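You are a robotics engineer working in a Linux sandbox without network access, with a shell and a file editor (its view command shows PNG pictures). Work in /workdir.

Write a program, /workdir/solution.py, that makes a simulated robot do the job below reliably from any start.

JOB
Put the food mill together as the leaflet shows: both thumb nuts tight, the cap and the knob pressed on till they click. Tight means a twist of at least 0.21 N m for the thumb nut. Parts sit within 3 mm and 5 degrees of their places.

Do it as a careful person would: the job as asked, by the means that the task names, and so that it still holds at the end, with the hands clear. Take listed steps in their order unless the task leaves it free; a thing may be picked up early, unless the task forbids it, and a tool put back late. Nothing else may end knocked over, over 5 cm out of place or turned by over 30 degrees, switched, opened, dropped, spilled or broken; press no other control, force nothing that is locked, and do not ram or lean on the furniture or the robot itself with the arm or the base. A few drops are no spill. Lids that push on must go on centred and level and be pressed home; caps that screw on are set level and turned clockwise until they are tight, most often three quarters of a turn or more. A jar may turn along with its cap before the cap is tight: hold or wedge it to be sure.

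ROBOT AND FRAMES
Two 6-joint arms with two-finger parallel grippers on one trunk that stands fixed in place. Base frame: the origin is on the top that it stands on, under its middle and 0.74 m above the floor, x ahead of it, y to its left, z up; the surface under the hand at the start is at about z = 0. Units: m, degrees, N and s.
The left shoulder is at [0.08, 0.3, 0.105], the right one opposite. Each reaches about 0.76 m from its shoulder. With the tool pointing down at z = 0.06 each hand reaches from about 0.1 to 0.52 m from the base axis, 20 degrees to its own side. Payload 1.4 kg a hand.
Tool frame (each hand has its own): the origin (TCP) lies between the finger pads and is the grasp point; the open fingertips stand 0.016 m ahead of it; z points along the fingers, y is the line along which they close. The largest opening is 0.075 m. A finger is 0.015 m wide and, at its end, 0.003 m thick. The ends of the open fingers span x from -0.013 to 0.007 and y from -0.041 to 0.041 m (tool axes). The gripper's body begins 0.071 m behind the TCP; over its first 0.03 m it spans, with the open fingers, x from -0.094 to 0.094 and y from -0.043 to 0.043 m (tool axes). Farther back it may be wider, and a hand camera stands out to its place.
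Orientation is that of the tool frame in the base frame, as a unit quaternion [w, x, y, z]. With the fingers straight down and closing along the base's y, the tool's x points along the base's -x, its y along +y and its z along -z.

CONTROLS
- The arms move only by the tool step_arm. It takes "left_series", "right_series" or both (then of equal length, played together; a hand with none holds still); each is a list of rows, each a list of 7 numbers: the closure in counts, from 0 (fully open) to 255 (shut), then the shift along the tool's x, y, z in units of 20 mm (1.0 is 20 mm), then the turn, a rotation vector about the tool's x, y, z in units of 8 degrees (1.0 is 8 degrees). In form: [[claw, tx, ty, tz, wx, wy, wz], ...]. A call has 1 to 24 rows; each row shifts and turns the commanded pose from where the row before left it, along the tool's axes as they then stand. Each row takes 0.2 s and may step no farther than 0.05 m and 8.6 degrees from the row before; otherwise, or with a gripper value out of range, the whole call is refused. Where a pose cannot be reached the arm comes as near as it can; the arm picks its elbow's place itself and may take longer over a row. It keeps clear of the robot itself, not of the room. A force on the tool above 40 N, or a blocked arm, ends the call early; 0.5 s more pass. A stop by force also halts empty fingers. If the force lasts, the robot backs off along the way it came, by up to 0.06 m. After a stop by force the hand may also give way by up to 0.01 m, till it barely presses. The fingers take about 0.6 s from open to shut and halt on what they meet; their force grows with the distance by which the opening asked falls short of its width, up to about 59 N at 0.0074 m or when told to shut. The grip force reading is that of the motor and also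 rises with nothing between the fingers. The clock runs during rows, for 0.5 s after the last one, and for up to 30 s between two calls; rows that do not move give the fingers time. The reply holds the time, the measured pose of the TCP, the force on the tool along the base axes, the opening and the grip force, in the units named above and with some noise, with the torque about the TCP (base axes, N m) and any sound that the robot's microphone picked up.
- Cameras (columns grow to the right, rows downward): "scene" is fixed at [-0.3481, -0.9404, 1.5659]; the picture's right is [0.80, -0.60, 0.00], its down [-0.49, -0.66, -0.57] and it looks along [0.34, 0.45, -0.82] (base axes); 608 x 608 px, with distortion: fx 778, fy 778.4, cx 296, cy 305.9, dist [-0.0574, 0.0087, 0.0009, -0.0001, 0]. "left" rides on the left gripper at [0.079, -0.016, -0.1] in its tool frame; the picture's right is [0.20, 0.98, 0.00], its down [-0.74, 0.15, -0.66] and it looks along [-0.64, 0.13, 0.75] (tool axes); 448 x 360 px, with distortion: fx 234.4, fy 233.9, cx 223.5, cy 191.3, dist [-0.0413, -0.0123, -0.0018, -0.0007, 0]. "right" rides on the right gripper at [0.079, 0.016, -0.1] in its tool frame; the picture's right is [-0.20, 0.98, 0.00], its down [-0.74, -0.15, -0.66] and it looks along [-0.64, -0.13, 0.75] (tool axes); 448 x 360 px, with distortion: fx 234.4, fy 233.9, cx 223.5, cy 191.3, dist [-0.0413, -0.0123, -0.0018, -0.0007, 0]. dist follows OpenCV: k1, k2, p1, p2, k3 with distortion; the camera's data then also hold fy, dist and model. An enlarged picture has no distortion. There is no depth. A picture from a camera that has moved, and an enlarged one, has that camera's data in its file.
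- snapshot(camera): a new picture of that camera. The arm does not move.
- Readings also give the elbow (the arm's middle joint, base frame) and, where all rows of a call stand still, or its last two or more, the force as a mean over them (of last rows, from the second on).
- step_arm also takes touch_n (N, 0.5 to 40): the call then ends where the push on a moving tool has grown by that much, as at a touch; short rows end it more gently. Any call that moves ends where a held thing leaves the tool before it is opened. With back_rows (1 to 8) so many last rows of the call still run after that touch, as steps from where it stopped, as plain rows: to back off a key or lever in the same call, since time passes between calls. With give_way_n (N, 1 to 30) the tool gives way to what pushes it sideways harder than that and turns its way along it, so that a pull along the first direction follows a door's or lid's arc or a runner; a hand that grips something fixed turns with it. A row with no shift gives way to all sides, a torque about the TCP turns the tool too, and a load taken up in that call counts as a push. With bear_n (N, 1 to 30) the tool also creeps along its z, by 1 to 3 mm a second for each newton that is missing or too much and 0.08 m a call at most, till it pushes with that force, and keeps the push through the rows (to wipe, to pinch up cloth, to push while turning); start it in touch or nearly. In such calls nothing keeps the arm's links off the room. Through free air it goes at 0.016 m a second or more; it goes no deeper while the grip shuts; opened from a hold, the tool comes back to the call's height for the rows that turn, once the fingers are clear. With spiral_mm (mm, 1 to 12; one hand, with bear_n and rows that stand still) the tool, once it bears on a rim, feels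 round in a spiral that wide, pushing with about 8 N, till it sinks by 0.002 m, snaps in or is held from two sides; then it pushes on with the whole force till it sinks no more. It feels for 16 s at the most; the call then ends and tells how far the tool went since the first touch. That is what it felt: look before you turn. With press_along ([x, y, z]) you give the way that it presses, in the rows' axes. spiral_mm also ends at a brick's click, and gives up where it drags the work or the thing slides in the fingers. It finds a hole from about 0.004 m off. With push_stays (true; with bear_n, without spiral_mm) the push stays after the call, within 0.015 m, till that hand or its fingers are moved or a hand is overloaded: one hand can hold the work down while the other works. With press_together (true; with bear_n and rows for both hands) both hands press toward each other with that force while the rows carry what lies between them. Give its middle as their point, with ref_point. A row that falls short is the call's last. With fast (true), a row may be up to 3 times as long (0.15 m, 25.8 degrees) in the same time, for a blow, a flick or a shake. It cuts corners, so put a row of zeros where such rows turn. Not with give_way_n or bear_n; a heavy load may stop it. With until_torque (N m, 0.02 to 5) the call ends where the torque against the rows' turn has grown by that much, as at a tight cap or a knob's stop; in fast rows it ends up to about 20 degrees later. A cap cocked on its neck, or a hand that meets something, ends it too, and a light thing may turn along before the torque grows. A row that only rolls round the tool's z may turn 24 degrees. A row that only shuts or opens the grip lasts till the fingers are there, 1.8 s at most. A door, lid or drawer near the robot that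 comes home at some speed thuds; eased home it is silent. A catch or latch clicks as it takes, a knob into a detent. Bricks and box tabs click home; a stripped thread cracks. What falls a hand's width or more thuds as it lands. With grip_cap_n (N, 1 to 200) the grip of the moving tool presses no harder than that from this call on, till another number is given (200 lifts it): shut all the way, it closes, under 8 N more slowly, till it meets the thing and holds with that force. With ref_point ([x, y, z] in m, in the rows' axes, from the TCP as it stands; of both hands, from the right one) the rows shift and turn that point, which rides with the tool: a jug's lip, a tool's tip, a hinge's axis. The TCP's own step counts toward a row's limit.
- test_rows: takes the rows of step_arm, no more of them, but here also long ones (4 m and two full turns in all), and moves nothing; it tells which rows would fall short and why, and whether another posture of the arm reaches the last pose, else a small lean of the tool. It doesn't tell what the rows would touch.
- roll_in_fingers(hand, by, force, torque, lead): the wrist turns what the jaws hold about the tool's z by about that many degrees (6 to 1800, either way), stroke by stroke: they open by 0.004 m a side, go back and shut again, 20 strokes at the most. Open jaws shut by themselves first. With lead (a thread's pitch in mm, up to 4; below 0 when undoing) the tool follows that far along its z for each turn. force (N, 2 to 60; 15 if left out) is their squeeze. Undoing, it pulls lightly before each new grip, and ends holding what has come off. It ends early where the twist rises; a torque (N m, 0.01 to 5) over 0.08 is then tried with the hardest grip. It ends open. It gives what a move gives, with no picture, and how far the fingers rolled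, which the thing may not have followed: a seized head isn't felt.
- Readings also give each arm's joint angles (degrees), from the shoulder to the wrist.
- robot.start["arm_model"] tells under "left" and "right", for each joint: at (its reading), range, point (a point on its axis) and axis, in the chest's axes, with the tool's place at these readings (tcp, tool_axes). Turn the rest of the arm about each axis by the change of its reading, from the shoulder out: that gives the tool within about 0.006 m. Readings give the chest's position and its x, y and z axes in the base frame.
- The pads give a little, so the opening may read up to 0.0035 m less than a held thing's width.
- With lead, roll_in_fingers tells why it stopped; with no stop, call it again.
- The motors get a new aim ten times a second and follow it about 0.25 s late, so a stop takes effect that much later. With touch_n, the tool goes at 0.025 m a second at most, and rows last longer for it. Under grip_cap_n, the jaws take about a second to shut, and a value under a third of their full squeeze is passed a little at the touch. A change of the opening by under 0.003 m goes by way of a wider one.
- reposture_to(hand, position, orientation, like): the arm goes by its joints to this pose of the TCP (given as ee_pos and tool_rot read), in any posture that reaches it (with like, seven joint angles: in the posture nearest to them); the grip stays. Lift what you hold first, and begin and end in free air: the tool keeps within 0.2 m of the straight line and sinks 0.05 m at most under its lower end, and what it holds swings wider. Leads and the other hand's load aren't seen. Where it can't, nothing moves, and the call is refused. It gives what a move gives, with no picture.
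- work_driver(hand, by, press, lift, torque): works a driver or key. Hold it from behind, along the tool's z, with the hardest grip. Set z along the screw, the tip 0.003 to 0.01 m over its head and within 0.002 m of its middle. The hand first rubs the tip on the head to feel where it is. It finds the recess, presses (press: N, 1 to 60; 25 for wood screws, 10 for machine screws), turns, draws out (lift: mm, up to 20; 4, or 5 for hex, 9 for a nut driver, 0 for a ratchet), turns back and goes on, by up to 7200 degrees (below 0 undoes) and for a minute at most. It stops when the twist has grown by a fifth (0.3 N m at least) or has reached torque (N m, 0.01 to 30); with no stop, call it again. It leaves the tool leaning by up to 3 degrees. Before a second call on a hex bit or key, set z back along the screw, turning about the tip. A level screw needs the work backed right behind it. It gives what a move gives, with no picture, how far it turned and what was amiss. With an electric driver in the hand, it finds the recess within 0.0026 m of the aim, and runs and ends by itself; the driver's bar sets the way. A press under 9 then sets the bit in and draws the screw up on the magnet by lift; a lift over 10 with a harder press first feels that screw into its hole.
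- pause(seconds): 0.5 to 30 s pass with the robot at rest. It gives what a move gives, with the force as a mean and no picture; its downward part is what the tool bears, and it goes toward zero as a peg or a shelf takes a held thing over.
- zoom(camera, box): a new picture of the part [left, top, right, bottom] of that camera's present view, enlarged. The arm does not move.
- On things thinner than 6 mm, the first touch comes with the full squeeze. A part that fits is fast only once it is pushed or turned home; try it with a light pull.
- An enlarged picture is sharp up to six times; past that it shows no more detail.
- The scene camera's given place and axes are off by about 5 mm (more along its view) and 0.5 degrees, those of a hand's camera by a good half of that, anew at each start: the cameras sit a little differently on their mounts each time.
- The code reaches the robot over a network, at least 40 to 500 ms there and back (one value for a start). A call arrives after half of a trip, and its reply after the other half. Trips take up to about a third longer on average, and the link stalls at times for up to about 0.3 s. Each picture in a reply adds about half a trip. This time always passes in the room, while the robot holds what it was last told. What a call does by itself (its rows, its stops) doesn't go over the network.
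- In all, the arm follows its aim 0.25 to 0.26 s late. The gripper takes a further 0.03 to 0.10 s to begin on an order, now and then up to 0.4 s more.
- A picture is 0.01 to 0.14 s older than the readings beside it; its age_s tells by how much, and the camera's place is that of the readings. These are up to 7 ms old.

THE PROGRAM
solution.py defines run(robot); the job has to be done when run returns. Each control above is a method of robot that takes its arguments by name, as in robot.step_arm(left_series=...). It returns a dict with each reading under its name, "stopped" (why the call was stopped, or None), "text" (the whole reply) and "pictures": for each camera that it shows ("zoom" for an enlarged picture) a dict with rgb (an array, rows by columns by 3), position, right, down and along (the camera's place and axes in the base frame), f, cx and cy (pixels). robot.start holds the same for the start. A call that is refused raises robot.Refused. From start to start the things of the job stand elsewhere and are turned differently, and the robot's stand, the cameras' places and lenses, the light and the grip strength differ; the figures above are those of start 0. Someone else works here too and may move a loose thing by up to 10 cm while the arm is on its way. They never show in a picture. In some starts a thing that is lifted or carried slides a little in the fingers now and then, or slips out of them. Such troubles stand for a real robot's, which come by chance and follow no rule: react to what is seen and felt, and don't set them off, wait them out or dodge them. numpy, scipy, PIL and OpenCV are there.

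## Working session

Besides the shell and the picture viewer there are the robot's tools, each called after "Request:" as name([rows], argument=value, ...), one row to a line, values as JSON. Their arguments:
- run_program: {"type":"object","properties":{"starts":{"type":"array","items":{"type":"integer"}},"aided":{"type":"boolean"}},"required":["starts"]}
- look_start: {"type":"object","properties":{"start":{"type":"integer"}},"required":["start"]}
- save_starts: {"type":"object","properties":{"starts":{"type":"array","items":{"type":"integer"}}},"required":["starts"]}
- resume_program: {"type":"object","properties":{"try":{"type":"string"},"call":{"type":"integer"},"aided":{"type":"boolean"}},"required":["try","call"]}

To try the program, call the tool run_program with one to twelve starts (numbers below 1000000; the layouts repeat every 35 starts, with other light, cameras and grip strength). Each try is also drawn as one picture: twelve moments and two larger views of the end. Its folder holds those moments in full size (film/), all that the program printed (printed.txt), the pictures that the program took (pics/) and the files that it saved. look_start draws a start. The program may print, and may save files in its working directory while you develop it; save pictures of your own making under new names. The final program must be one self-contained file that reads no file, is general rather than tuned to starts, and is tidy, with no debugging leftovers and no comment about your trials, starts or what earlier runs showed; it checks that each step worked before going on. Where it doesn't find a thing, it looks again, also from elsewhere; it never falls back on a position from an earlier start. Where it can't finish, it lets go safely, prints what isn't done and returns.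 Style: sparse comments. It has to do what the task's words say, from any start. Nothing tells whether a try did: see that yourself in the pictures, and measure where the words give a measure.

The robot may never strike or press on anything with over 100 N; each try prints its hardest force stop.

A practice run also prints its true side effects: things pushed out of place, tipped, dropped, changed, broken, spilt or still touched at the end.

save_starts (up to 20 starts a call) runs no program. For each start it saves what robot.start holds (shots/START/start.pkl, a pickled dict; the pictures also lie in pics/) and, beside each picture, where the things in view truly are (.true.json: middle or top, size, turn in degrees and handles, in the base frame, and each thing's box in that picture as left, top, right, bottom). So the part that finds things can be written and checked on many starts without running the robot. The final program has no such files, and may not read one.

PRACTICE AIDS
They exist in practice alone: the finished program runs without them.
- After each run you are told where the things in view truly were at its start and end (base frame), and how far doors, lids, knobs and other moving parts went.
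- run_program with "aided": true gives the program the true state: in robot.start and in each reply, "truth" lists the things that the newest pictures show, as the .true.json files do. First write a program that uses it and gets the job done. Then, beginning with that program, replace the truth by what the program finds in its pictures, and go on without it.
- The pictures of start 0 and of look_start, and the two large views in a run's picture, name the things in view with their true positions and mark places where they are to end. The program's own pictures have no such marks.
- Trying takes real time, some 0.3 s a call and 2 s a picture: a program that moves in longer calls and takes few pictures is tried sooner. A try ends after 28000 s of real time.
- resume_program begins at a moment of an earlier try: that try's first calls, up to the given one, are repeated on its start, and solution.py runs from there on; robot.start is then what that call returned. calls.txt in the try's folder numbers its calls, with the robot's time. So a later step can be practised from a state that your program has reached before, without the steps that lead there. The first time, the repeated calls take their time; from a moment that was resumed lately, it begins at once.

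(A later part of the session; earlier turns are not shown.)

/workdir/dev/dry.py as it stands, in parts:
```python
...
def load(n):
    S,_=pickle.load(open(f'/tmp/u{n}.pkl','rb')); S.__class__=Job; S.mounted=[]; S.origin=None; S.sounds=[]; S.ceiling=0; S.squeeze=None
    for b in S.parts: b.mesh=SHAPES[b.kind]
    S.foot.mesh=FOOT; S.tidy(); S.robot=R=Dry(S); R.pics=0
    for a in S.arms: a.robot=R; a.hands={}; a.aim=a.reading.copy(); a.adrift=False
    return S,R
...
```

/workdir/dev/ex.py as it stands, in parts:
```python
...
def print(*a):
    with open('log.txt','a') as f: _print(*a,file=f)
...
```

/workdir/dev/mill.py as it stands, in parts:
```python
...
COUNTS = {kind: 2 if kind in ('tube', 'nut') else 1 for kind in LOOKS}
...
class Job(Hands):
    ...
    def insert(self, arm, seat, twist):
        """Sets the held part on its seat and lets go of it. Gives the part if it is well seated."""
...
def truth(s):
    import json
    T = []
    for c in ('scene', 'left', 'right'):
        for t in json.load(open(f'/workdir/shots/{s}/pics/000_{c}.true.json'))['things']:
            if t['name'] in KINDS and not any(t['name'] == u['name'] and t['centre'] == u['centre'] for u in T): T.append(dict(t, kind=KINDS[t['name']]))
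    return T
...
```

View /tmp/v.jpg

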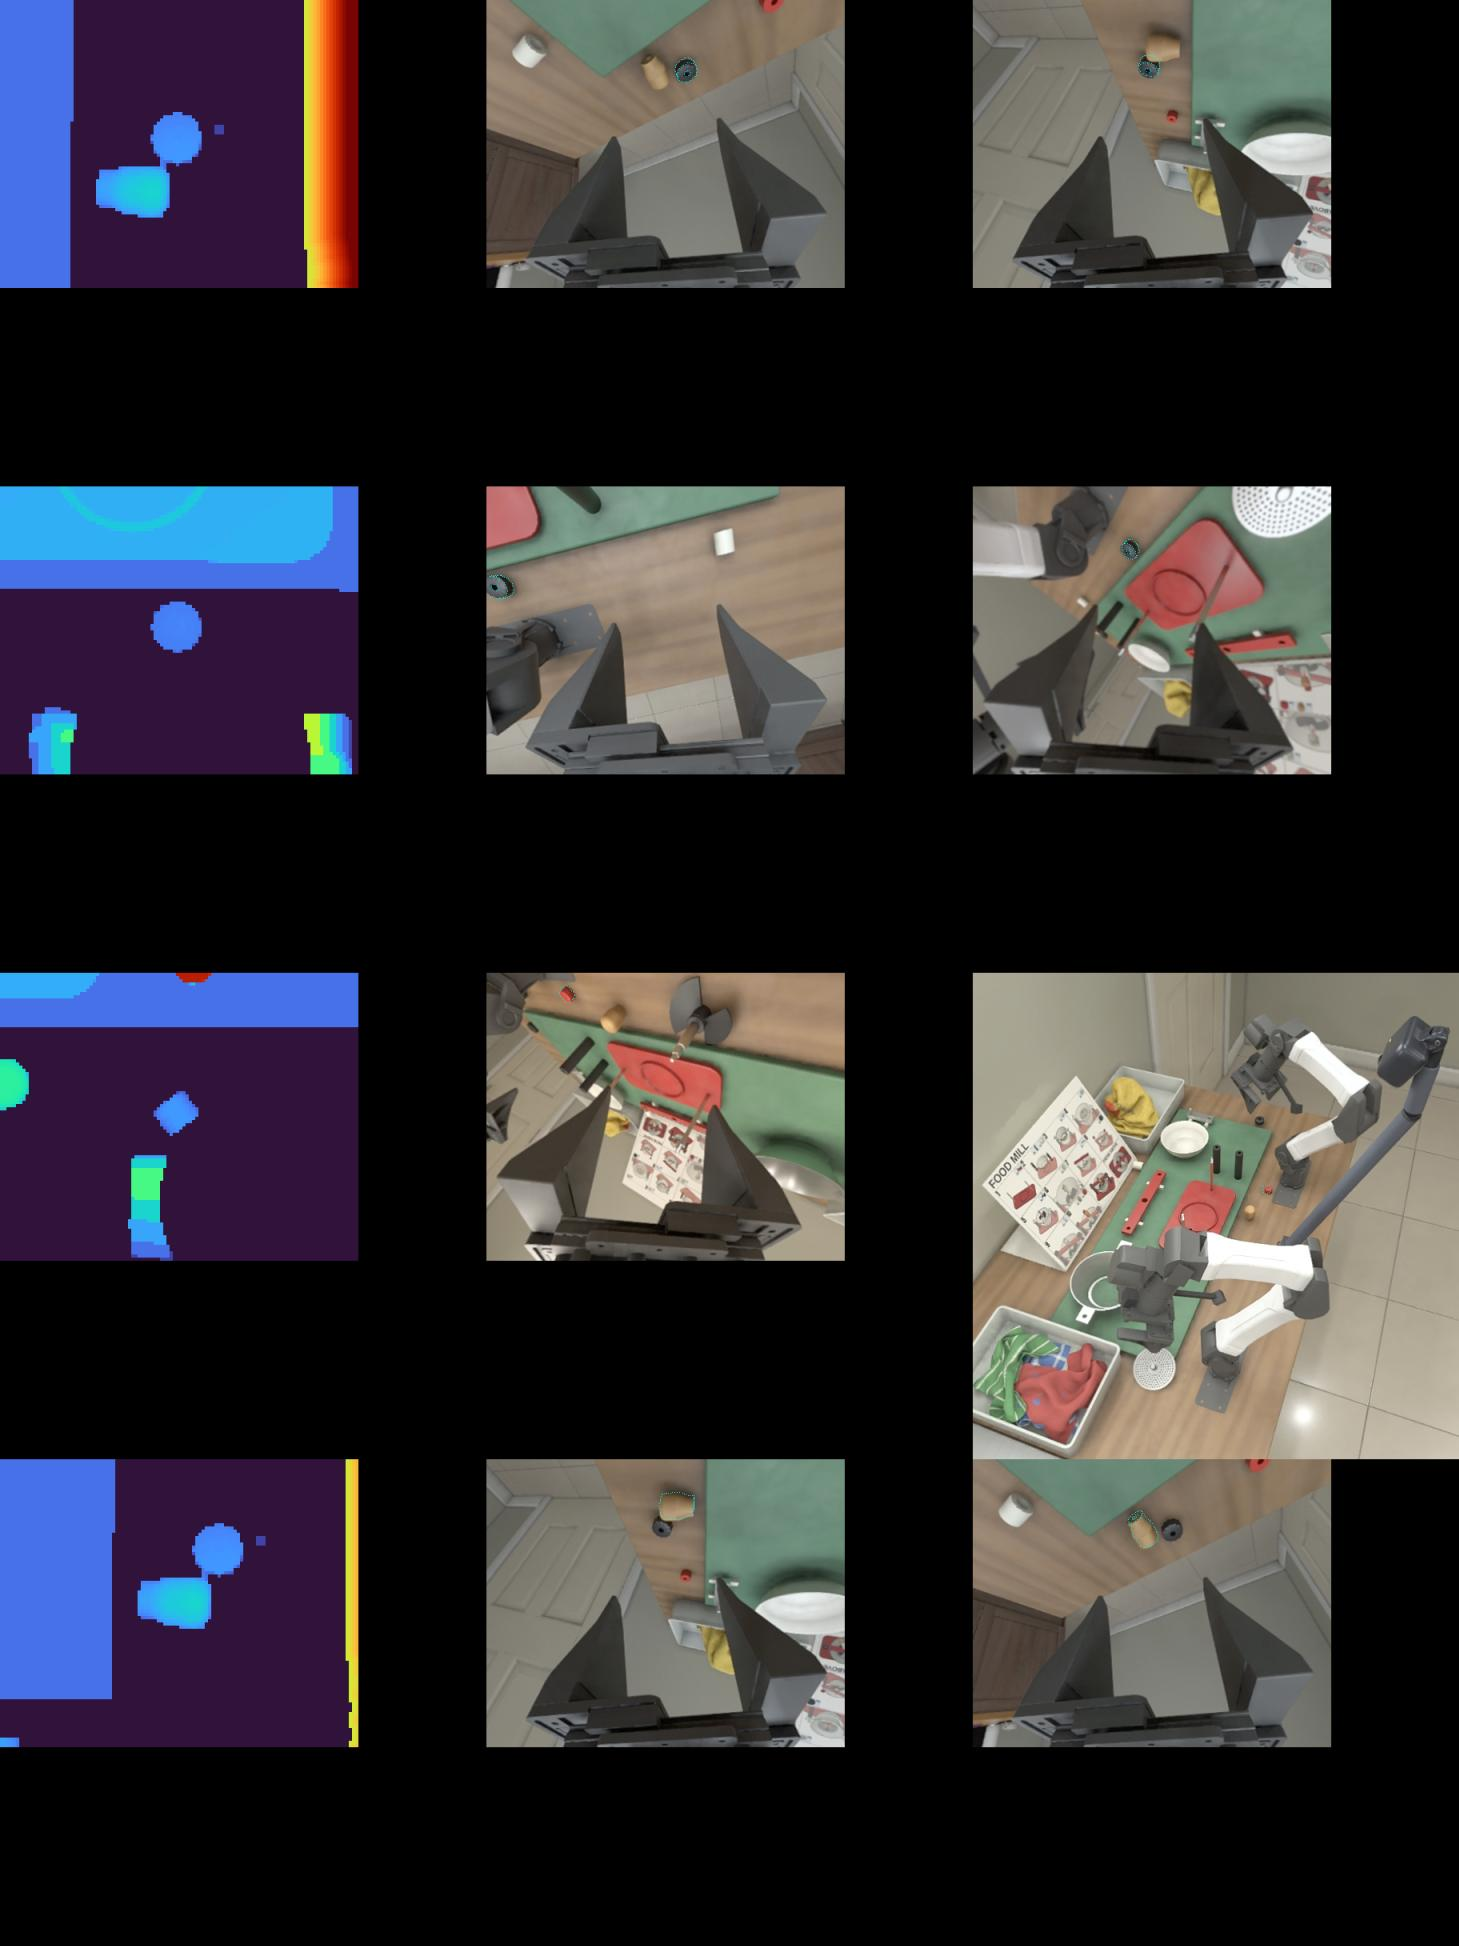

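```bash
cd /workdir && cat dev/run_self.py | cut -c1-220; python - <<'E'
import sys; sys.path.insert(0,'/workdir/dev')
from mill import *
for s in range(20):
    T=truth(s); have=[t['kind'] for t in T]
    if os.path.exists(f'/tmp/u{s}.pkl'):
        S,_=pickle.load(open(f'/tmp/u{s}.pkl','rb')); P=[(b.kind,b.middle) for b in S.parts]; miss=''
    else:
        P=[(t['kind'],np.array(t['centre'])) for t in T]; miss=[k for k in COUNTS if have.count(k)<COUNTS[k]]
    y0=[c[1] for k,c in P if k=='bridge']
    print(s,np.round(y0,2),[(k,*np.round(c[:2]*1000).astype(int).tolist()) for k,c in P if min(np.hypot(c[0]-.08,abs(c[1])-.3),np.hypot(c[0],c[1])+.02)<.125],miss)
E
```

```text
def run(robot):
    robot = Tape(robot); S = Survey(robot)
    try:
        S.rise_from_start()
        for arm in S.arms: S.park(arm)
        out = []
        for arm in S.arms[1:]:
            q = rng.uniform([-120, -60, 50, -45, -45, -110], [120, 60, 172, 45, 45, 110], (40000, 6)) * DEG; q[:, 3] = np.pi - q[:, 1] - q[:, 2] - q[:, 3]
            T = arm.chain(q)[-1]; sp = S.space(arm); ok = (arm.leeway(q + arm.offset) > 2) & (T[:, 2, 3] > 0.02) & (T[:, 2, 3] < 0.25)
            q = q[ok]; gap = sp.from_robot(q); k = np.flatnonzero(abs(gap - 0.01) < 0.04)[:260]; arm.anchor()
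            for a, g in zip(q[k], gap[k]):
                P = arm.chain(np.linspace(arm.aim, a, 13))[-1]; st = inv(P[:-1]) @ P[1:]
                r = robot.test_rows(**{arm.name + '_series': [[0, *x] for x in np.c_[st[:, :3, 3] / 0.02, rotvec(st) / (8 * DEG)].tolist()]})
                out.append((arm.aim, a, g, r['text']))
        dump(S, 'state.pkl', out)
    except Exception:
        import traceback; log(traceback.format_exc()); print('FAILED'); return
0 [-0.06] [('nut', 125, -198), ('nut', 145, -371), ('cap', 143, -288)] []
1 [0.04] [('sieve', 196, 261), ('paddle', 133, 392), ('cap', 182, -366)] 
2 [0.03] [('sieve', 200, 294), ('bush', 125, -242)] 
3 [-0.26] [] []
4 [-0.26] [] 
5 [-0.26] [] 
6 [-0.26] [] 
7 [-0.26] [] ['paddle']
8 [-0.26] [] 
9 [-0.26] [] []
10 [-0.26] [] []
11 [-0.26] [('cap', 132, -351)] []
12 [-0.06] [('sieve', 176, 353)] ['cap']
13 [-0.01] [('cap', 133, -332)] ['tube']
14 [-0.26] [] []
15 [-0.26] [('nut', 145, -292)] 
16 [-0.26] [] []
17 [-0.26] [('nut', 146, -250), ('cap', 143, -316)] []
18 [-0.06] [('nut', 117, -406), ('cap', 115, -235)] 
19 [-0.26] [] 
```

```bash
cd /workdir && wc -l src/* && cat build.py
```

```text
    97 src/10_geo.py
   137 src/20_shapes.py
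   279 src/30_vision.py
   222 src/40_arm.py
   136 src/50_space.py
   227 src/60_sight.py
   309 src/70_survey.py
    87 src/80_grips.py
   317 src/85_hands.py
   406 src/90_job.py
  2217 total
import sys,glob,re
dev='final' not in sys.argv
extra=[a for a in sys.argv[1:] if a.endswith('.py')]
s=''.join(open(f).read() for f in sorted(glob.glob('/workdir/src/*.py')))
if dev:
    s="import os,sys\nos.environ['OPENBLAS_NUM_THREADS']='1'\nif __name__!='mill':\n    __name__='mill'; _m=type(sys)('mill'); _g=globals()\n    def _get(n):\n        if n in _g: return _g[n]\n        raise AttributeError(n)\n    _m.__getattr__=_get; sys.modules['mill']=_m\n"+s+'\n\n'+open('/workdir/dev/hooks.py').read()
    open('/workdir/dev/mill.py','w').write(s)
    s+=''.join('\n'+open(f).read() for f in extra)
else: s=''.join(l for l in s.splitlines(True) if not l.rstrip().endswith('# DEV'))
if 'lib' not in sys.argv: open('/workdir/solution.py','w').write(s)
compile(s,'solution.py','exec'); print(len(s.splitlines()),'lines')
```

```bash
cd /workdir && cat src/90_job.py
```

```text
# ---------------------------------------------------------------- the job

class Seat:
    """Where a part goes (mm): its place on the host, how far it slides on, how high over the seat it is clear of all."""

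    def __init__(self, job, kind, host, x, z, travel, clear, sight):
        self.job, self.kind, self.host_kind, self.place = job, kind, host, shift([x * MM, 0, z * MM])
        self.travel, self.clear, self.sight = travel * MM, clear * MM, sight * MM
        self.turns = {'hopper': HALVES, 'bridge': HALVES, 'paddle': QUARTERS, 'crank': QUARTERS}.get(kind, ROUND)
        self.lean = 2 if kind == 'nut' else 8                                           # degrees, while it enters
        self.wobble = (9 if kind in ('nut', 'crank') else 4.5) * DEG                    # till it is fastened
        self.wiggle = {'hopper': 1.2, 'bridge': 1.2, 'crank': 22}.get(kind, 0) * DEG    # helps it on
        xs = [-ROD_X, ROD_X] if kind in ('hopper', 'bridge') else [0]
        self.mouths = np.array([[x, 0, 56 * (kind == 'hopper')] for x in xs]) * MM

    def host(self):
        return next(b for b in [self.job.foot] + self.job.mounted if b.kind == self.host_kind)

    def frame(self):
        return self.host().T @ self.place

    def marks(self, T):
        """Where to look at the part in this pose."""
        return move(T, self.mouths + (len(self.mouths) == 1) * SHAPES[self.kind].middle / 2)

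    def costs(self):
        """The crank is best set along the bridge, which then bears it when the knob is pressed on."""
        return 3.0 * (self.kind == 'crank') * abs(each(self.frame(), self.turns)[:, :3, 0] @ self.job.foot.T[:3, 1])


# In the leaflet's order. The knob goes before the cap, which the crank could lever off while the knob is pressed on.
STEPS = [('tube', 'foot', -ROD_X, 28, 125.2, 140, 55), ('tube', 'foot', ROD_X, 28, 125.2, 140, 55),
         ('bowl', 'foot', 0, 28, 10, 32, 125), ('hopper', 'foot', 0, 67, 30.2, 46, 55),
         ('sieve', 'hopper', 0, 3, 12, 70, 95), ('paddle', 'sieve', 0, 3, 20.5, 68, 95),
         ('bush', 'paddle', 0, 25.3, 62, 74, 55), ('bridge', 'foot', 0, 126, 27.2, 47, 55),
         ('nut', 'foot', -ROD_X, 136, 17.2, 32, 45), ('nut', 'foot', ROD_X, 136, 17.2, 32, 45),
         ('crank', 'paddle', 0, 65, 22.4, 35, 75), ('knob', 'crank', 62.4, 10.9, 20, 33, 50),
         ('cap', 'paddle', 0, 76, 11.4, 26, 45)]
NUT_PLAY = 8 * MM       # a nut drops freely to this height over its seat; there the thread begins


class Job(Hands):
    home = None         # where the scene camera last saw the foot

    def stack(self):
        return [self.foot] + self.mounted

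    def find_stack(self):
        """Fits the stack to the scene camera's picture, in case it has been pushed or moved."""
        stack, others = self.stack(), self.standing() + [self.held(arm) for arm in self.loads]
        self.home = self.foot.T if self.home is None else self.home
        carry(stack, self.home @ inv(self.foot.T))
        view, fits = self.zoom(None, self.foot.middle, 0.24), []
        for widely in (False, True) if view and Outline(view, self.foot, others).share > 0.25 else ():
            if widely:
                poses, shifts = self.home @ turn(2, degrees(-60, 61, 2.5)), lattice(0.12, 3 * MM)
                score = votes(view, FOOT, poses, shifts, 3 * MM, view.mask(view.obstacles(())))
                m, k = np.unravel_index(score.argmax(), score.shape)
                carry(stack, shift(shifts[k]) @ poses[m] @ inv(self.foot.T))
            level = loose(stack, self.foot.middle, [3, 3, 0.01], [0.01, 0.01, 2])
            fits.append((agreement(align([(view, b) for b in stack], [level], (5, 3, 1.5), others)) - 0.15 * widely, self.foot.T))
            if fits[-1][0] > 0.55:
                break
        fit, T = max(fits + [(0.4, self.home)], key=lambda found: found[0])
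        log('stack', [round(f, 2) for f, _ in fits], (T - self.home)[:2, 3] / MM, rotvec(T @ inv(self.home))[2] / DEG)  # DEV
        if norm((T - self.home)[:3, 3]) > 5 * MM:
            carry(stack, self.home @ inv(self.foot.T))
            self.unseen = np.where(self.shadow(stack), self.floor, self.unseen)
        carry(stack, T @ inv(self.foot.T))
        self.home = T

    def watch(self, arm, seat, scatter=0.0):
        """Brings this arm's camera to where it has the seat in view, from another side than the working hand's."""
        worker, marks = self.other(arm), seat.marks(seat.frame() @ rise(seat.travel))
        point = marks.mean(0) + UP * max(0.12 - marks[0, 2], 0) * (seat.kind != 'bowl')
        space = Space(stamp(self.heights(), [self.held(a) for a in self.loads]), arm, worker)
        q, cameras = self.outlooks(arm, space, point, 0.24, 0.62, 0.13)
        rays, own = cameras[:, :3, 3] - point, (worker.tool() @ worker.lens)[:3, 3] - point
        slope = 45 if seat.kind in ('sieve', 'paddle', 'bowl') else 68
        costs = (4 * norm(rays, axis=1) + 2 * abs(angle(rays, UP) - slope * DEG) - np.sin(angle(rays, own))
                 + 40 * np.maximum(0.07 - space.from_robot(q), 0) + 0.4 * travel_time(arm, q)
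                 + scatter * (angle(rays, (arm.tool() @ arm.lens)[:3, 3] - point) < 20 * DEG))
        order = np.argsort(costs)[:30]
        blocked = [1 - np.mean([self.open_to(cameras[k], mark, 0.015, arm) for mark in marks]) for k in order]
        any(self.go(arm, q[k], space) for k in order[np.argsort(costs[order] + 3 * np.array(blocked))][:4])

    def measure(self, arm, part, seat):
        """Fits part and stack, as this arm has them, to enlarged pictures from all cameras. Gives how well the part fits."""
        stack, marks, others = self.stack(), seat.marks(part.T), self.standing([part]) + [part]
        own, *foreign = [list(filter(None, [self.zoom(eye, mark, seat.sight) for mark in marks]))
                         for eye in (arm, self.other(arm), None)]
        own += [self.snap(arm)] if not own or part.mesh.radius > 0.06 else []
        foreign = list(filter(None, foreign))
        views, holding, before = sum(foreign, own), arm in self.loads, part.T
        carry(stack + [part] * (not holding), best_step(stack, own, others, lattice(7 * MM, 0.75 * MM), MM))
        for group in foreign:
            carry(group, self.foot.T @ inv(self.home))
            shifts = lattice((6 if group[0].arm else 3) * MM, 0.75 * MM) @ group[0].T[:3, :3].T
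            step = best_step(stack, group, others, shifts, MM)
            carry(group, inv(step))
        if holding:
            freedoms = [self.find_in_hand(arm, part, views, others)]
        else:
            carry([part], best_step([part], views, others, lattice(7 * MM, MM, np.arange(-3, 13) * MM), 1.3 * MM))
            self.find_spin(part, views, others)
            freedoms = [loose([part], part.T[:3, 3], 2, 2)]
        freedoms += [loose(group, group[0].T[:3, 3], 1.5, 0.3) for group in foreign]
        freedoms.append(loose(stack, np.mean(marks, 0), [2, 2, 1], [0.15, 0.15, 1]))
        if seat.host() is not self.foot:
            if seat.kind in ('crank', 'knob'):
                self.find_spin(seat.host(), views, others)
            freedoms.append(loose([seat.host()], seat.host().T[:3, 3], [0.5, 0.5, 0.3], [1, 1, 6]))
        outlines = align([(v, b) for v in views for b in stack + [part]], freedoms, (3, 1.8, 1), others, count=150)
        fit, backdrop = (agreement([o for o in outlines if (o.body is part) == wanted]) for wanted in (True, False))
        log('measure', part.kind, [len(g) for g in [own] + foreign], float(fit), float(backdrop), 'moved', (part.T - before)[:3, 3] / MM, rotvec(inv(arm.tool()) @ part.T @ inv(before) @ arm.tool()) / DEG, 'st', np.round((self.foot.T - self.home)[:3, 3] / MM, 1))  # DEV
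        keep_fit(views, stack + [part], others, 'measure')  # DEV
        if holding:
            if backdrop < 0.3 or fit < 0.22:
                raise Trouble(f'the {part.kind} or the mill is not where it should be')
            self.loads[arm].T = inv(arm.tool()) @ part.T
        return fit

    def course(self, arm, seat, twist, heights, nudges=np.eye(4)):
        """The postures in which the held part is at these heights over its seat."""
        poses = seat.frame() @ rise(np.atleast_1d(heights)) @ nudges @ twist
        hinges = poses[:, :3, 0] if seat.kind == 'bridge' else None
        q, _ = arm.lean(poses @ inv(self.loads[arm].T), move(poses, seat.mouths.mean(0)), 25, hinges)
        if np.isnan(q).any():
            raise Trouble(f'the seat of the {seat.kind} is out of reach')
        return q

    def offset(self, seat, part):
        """How far the part's holes are beside their axes at most, and how high they are over the seat."""
        P = move(inv(seat.frame()) @ part.T, seat.mouths)
        return min(norm((P - seat.mouths * way)[:, :2], axis=1).max() for way in (1, -1)), (P - seat.mouths)[:, 2]

    def height(self, arm, seat):
        return self.offset(seat, self.held(arm))[1].max()

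    def slide(self, arm, seat, twist, height, pace=0.15):
        now = self.offset(seat, self.held(arm))[1].mean()
        arm.glide(self.course(arm, seat, twist, np.linspace(now, height, int(abs(now - height) / (4 * MM)) + 2)[1:]), pace)
        return self.height(arm, seat)

    def hover(self, arm, seat, twist):
        self.find_stack()
        if not self.go(arm, self.course(arm, seat, twist, seat.clear)[0]):
            raise Trouble(f'there is no free way to the seat of the {seat.kind}')
        self.watch(self.other(arm), seat)
        self.measure(arm, self.held(arm), seat)
        self.slide(arm, seat, twist, seat.travel + 4 * MM, 0.25)
        checkpoint(self, 'hover_' + seat.kind, arm, seat, twist)  # DEV

    def line_up(self, arm, seat, twist):
        """Brings the held part just over its guide."""
        for attempt in range(3):
            self.measure(arm, self.held(arm), seat)
            beside, heights = self.offset(seat, self.held(arm))
            tool = arm.tool(self.course(arm, seat, twist, seat.travel + 3 * MM)[0])
            error = arm.settle(tool, move(self.loads[arm].T, seat.mouths), 0.6 * MM, 2.5 * MM, 4)
            log('line up', beside / MM, (heights - seat.travel) / MM, 'settled', error / MM)  # DEV
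            if beside < 4 * MM and error < 1.5 * MM:
                return

    def rub(self, arm, seat, twist, height, reach):
        """Bears lightly on the held part and draws it to and fro across its guide; gives its height."""
        phase = np.linspace(0, 1, 24)
        across = turn(2, np.pi * (phase + 2 * rng.random()))[:, :3, 0] * reach * np.sin(7 * np.pi * phase)[:, None]
        nudges = shift(across) @ turn(2, seat.wiggle * np.sin(4 * np.pi * phase))
        arm.trace(self.course(arm, seat, twist, height - 5 * MM, nudges))
        log('rubbed', height / MM, self.height(arm, seat) / MM, self.offset(seat, self.held(arm))[0] / MM, arm.force)  # DEV
        return self.height(arm, seat)

    def descend(self, arm, seat, twist, bottom):
        """Slides the held part down its guide and rubs it free where it catches; gives the height that it gets to."""
        height, rubs = seat.travel, 0
        while rubs < (3 if height > bottom + 4.5 * MM else 1):
            goal = max(height - max(8 * MM, 0.8 * (seat.travel - height)), bottom - 4 * MM)
            height = self.slide(arm, seat, twist, goal, 0.08 if height > seat.travel - 4 * MM else 0.15)
            log('slid', goal / MM, height / MM, self.offset(seat, self.held(arm))[0] / MM, arm.force)  # DEV
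            if height > max(goal + 4.5 * MM, bottom + 2 * MM):
                caught, height = height, self.rub(arm, seat, twist, height, (4 + 1.5 * rubs) * MM)
                rubs = 0 if height < caught - 2.5 * MM else rubs + 1
            if height < bottom + 2 * MM:
                break
        return height

    def lower(self, arm, seat, twist, bottom=0.0):
        for attempt in range(3):
            self.line_up(arm, seat, twist)
            height = self.descend(arm, seat, twist, bottom)
            if height > bottom + 3 * MM or seat.kind == 'nut':
                self.measure(arm, self.held(arm), seat)
                height = self.height(arm, seat)
                log('reached', height / MM)  # DEV
            if height < bottom + 3.5 * MM:
                return
            self.slide(arm, seat, twist, seat.travel + 4 * MM, 0.2)
            self.watch(self.other(arm), seat, 2)
        raise Trouble(f'the {seat.kind} does not go down onto its seat')

    def clicked(self):
        return bool(self.sounds) and self.sounds[-1] != 'pop'

    def press_on(self, arm, seat, twist):
        self.sounds.clear()
        self.lower(arm, seat, twist, seat.travel - 8 * MM)
        for depth in np.arange(5, 36, 6) * MM:
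            if not self.clicked():
                height = self.slide(arm, seat, twist, -depth, 0.12)
                log('pressed', depth / MM, height / MM, arm.force)  # DEV
        arm.relax()
        if not self.clicked():
            raise Trouble(f'the {seat.kind} does not click home')

    def seated(self, arm, seat, part, bottom=0.0):
        """Looks, if in doubt also from another side, whether the part is down on its seat."""
        for attempt in range(2):
            if attempt:
                self.watch(self.other(arm), seat, 2)
            fit = self.measure(arm, part, seat)
            beside, heights = self.offset(seat, part)
            tilt = angle(part.T[:3, 2], self.foot.T[:3, 2])
            log('seated?', seat.kind, float(fit), beside / MM, heights / MM, float(tilt / DEG))  # DEV
            if fit > 0.3 and beside < 4 * MM and abs(heights - bottom).max() < 3 * MM + bottom / 4 and tilt < seat.wobble:
                return True
        return False

    def insert(self, arm, seat, twist):
        """Sets the held part on its seat and lets go of it. Gives the part if it is well seated."""
        self.hover(arm, seat, twist)
        pressed, bottom = seat.kind in ('cap', 'knob'), NUT_PLAY * (seat.kind == 'nut')
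        if pressed:
            self.press_on(arm, seat, twist)
        else:
            self.lower(arm, seat, twist, bottom)
        part = self.let_go(arm)
        if not (self.clicked() if pressed else self.seated(arm, seat, part, bottom)):
            raise Trouble(f'the {seat.kind} is not well seated')
        if len(GRIPS[part.kind].turns) > 4:
            part.T = part.T @ turn(2, np.arctan2(*(self.foot.T[:3, 0] @ part.T[:3, 1::-1])))
        self.mounted.append(part)
        return part

    def drop_load(self, arm, seat):
        """Notes where a part that left the fingers is likely to be, and draws the hand away."""
        part = self.held(arm)
        del self.loads[arm]
        arm.grip(GRIPS[part.kind].opening)
        self.lift(arm, self.clearance(part))
        beside, heights = self.offset(seat, part)
        ground = self.floor.ravel()[cells(part.middle)]
        carry([part], rise(-heights.mean() if beside < 0.01 else ground - move(part.T, part.mesh.points)[:, 2].min()))
        self.parts.append(part)

    def recover(self, seat, twist, keep):
        """Draws the hands away from the mill. A part that is still held is kept or laid aside."""
        for arm in list(self.loads):
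            try:
                if not self.grasps(arm, self.loads[arm].kind):
                    raise Slip
                beside, heights = self.offset(seat, self.held(arm))
                if twist is not None and beside < 0.015 and heights.min() < seat.clear - 3 * MM:
                    self.slide(arm, seat, twist, seat.clear, 0.2)
                self.park(self.other(arm))
                if keep:
                    self.park(arm)
                else:
                    self.lay_aside(arm)
            except Slip:
                self.drop_load(arm, seat)

    def mount(self, seat):
        """Fetches a part and sets it on its seat, by way of a rest if it has to be gripped anew."""
        twist, troubles = None, 0
        for attempt in range(14):
            fresh = not self.loads
            try:
                if fresh:
                    twist = None
                    part = self.locate(seat.kind, lambda b: norm(b.middle - seat.frame()[:3, 3]) - self.on_stack(b))
                    if part is None:
                        break
                    arm, part.T, grasp, goal, final = self.plan(part, seat, troubles / 2)
                    self.pick(arm, part, grasp)
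                    if not final:
                        self.put_down(arm, goal)
                        continue
                    twist = goal
                return self.insert(arm, seat, twist)
            except Trouble as trouble:
                log('TROUBLE', trouble)  # DEV
                troubles += 1
                self.recover(seat, twist, fresh and twist is not None)
        raise Trouble(f'the {seat.kind} ' + ('could not be put on' if part else 'is not to be found'))

    def stroke(self, arm, seat, nut):
        """The longest run of postures in which this hand turns clockwise about the nut."""
        space, runs = Space(self.heights([nut]), arm, self.other(arm), self.other(arm).parked), [(0, np.zeros((0, 6)))]
        for pitch in (0, -6, 6, -12, -18):
            grasp = rise(0.012) @ DOWN @ turn(1, pitch * DEG) @ rise(-0.011)
            q = arm.solve(seat.frame() @ turn(2, degrees(360, -361, -7.5)) @ grasp)
            ok = arm.leeway(q) > 3
            ok[ok] = space.clear(q[ok], 2 * MM, 0.05, under=0) & (space.from_robot(q[ok]) > 0.015)
            runs += [(b - a - abs(pitch) / 2, q[a:b]) for a, b in np.flatnonzero(np.diff(np.r_[0, ok, 0])).reshape(-1, 2)]
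        return max(runs, key=lambda run: run[0])[1]

    def grip_nut(self, arm, path, at, force):
        """Opens, goes back to this posture of the stroke and grips."""
        arm.grip(0.05)
        arm.anchor()
        now = abs(path - arm.q).max(1).argmin()
        if now != at:
            arm.glide(path[np.linspace(now, at, abs(now - at) + 1).astype(int)[1:]], 2.7, fast=True)
        arm.settle(arm.tool(path[at]), sideways=1.5 * MM, height=2 * MM, tries=1 + (force > 20))
        arm.grip(0, grip_cap_n=force)
        if not self.grasps(arm, 'nut'):
            raise Trouble('the fingers missed the nut')

    def tighten(self, arm, seat, path):
        """Turns on in small steps with a hard grip, till the wrist's lag and its torque both show a firm twist."""
        self.grip_nut(arm, path, len(path) // 3, 200)
        start, axis = arm.tool(), seat.frame()
        for turned in degrees(3, 31, 2.5):
            arm.trace(np.array([arm.solve(spin(-turned * axis[:3, 2], axis[:3, 3]) @ start)] * 3))
            lag = abs(arm.aim - arm.reading)[5]
            log('tighten', turned / DEG, lag / DEG, arm.moment[2], true('nut'))  # DEV
            if lag > 3.2 * DEG and arm.moment[2] > 0.42 or lag > 4.8 * DEG:
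                arm.relax()
                return True
        return False

    def screw_down(self, seat, nut):
        """Runs the nut down stroke by stroke and tightens it."""
        for attempt in range(4):
            self.find_stack()
            arm = max(self.arms, key=lambda a: len(self.stroke(a, seat, nut)) - 10 * norm((a.base - nut.middle)[:2]))
            try:
                path, tight = self.stroke(arm, seat, nut), False
                if len(path) < 6:
                    raise Trouble('no hand can turn the nut')
                self.park(self.other(arm))
                arm.grip(0.05)
                self.approach(arm, arm.tool(path[len(path) // 2]), 'nut')
                self.measure(arm, nut, seat)
                path = max(self.stroke(arm, seat, nut), path[:6], key=len)
                log('stroke', arm.name, len(path))  # DEV
                self.follow(arm, arm.tool(path[len(path) // 2]) @ rise(-np.linspace(0.035, 0, 5)))
                for _ in range(420 // len(path)):
                    self.grip_nut(arm, path, 0, 15)
                    reply = arm.glide(path[1:], 2.7, fast=True, until_torque=0.15)
                    log('turned', np.round((inv(seat.frame()) @ arm.tool())[:3, 3] / MM, 1), arm.moment[2], true('nut'))  # DEV
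                    tight = reply['stopped'] and self.tighten(arm, seat, path)
                    if tight:
                        break
            except Trouble as trouble:
                log('TROUBLE', trouble)  # DEV
            arm.grip(0.05, grip_cap_n=200)
            self.back_off(arm)
            if tight:
                carry([nut], seat.frame() @ rise(MM) @ inv(nut.T))
                if self.seated(arm, seat, nut):
                    return
        raise Trouble('a thumb nut is not tight')

    def assemble(self):
        self.get_bearings()
        log('parts', *[f'{b.kind}{b.middle}' for b in self.parts])  # DEV
        for step in STEPS:
            self.do(Seat(self, *step))

    def do(self, seat):
        checkpoint(self, f'step{len(self.mounted)}')  # DEV
        log('=== step', len(self.mounted), seat.kind)  # DEV
        part = self.mount(seat)
        if seat.kind == 'nut':
            self.screw_down(seat, part)
        log('TRUE', true(seat.kind))  # DEV

    def stand_clear(self):
        """Lays down whatever is held and draws both arms back."""
        for arm in self.arms:
            for action in ([self.lay_aside] if arm in self.loads else []) + [self.park]:
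                try:
                    action(arm)
                except Trouble as trouble:
                    print(f'While standing clear: {trouble}.')


def run(robot):
    robot = Tape(robot)  # DEV
    job = Job(robot)
    try:
        job.assemble()
    except (Trouble, robot.Refused) as trouble:
        left = [step[0] for step in STEPS[len(job.mounted):]]
        print(f'Not done: {trouble}. Parts still to be put on: {", ".join(left) or "none"}.')
        log('GAVE UP', trouble)  # DEV
    except Exception:  # DEV
        import traceback; log(traceback.format_exc()); print('FAILED')  # DEV
    else:
        print('The food mill is put together.')
    job.stand_clear()
    log('END')  # DEV
```

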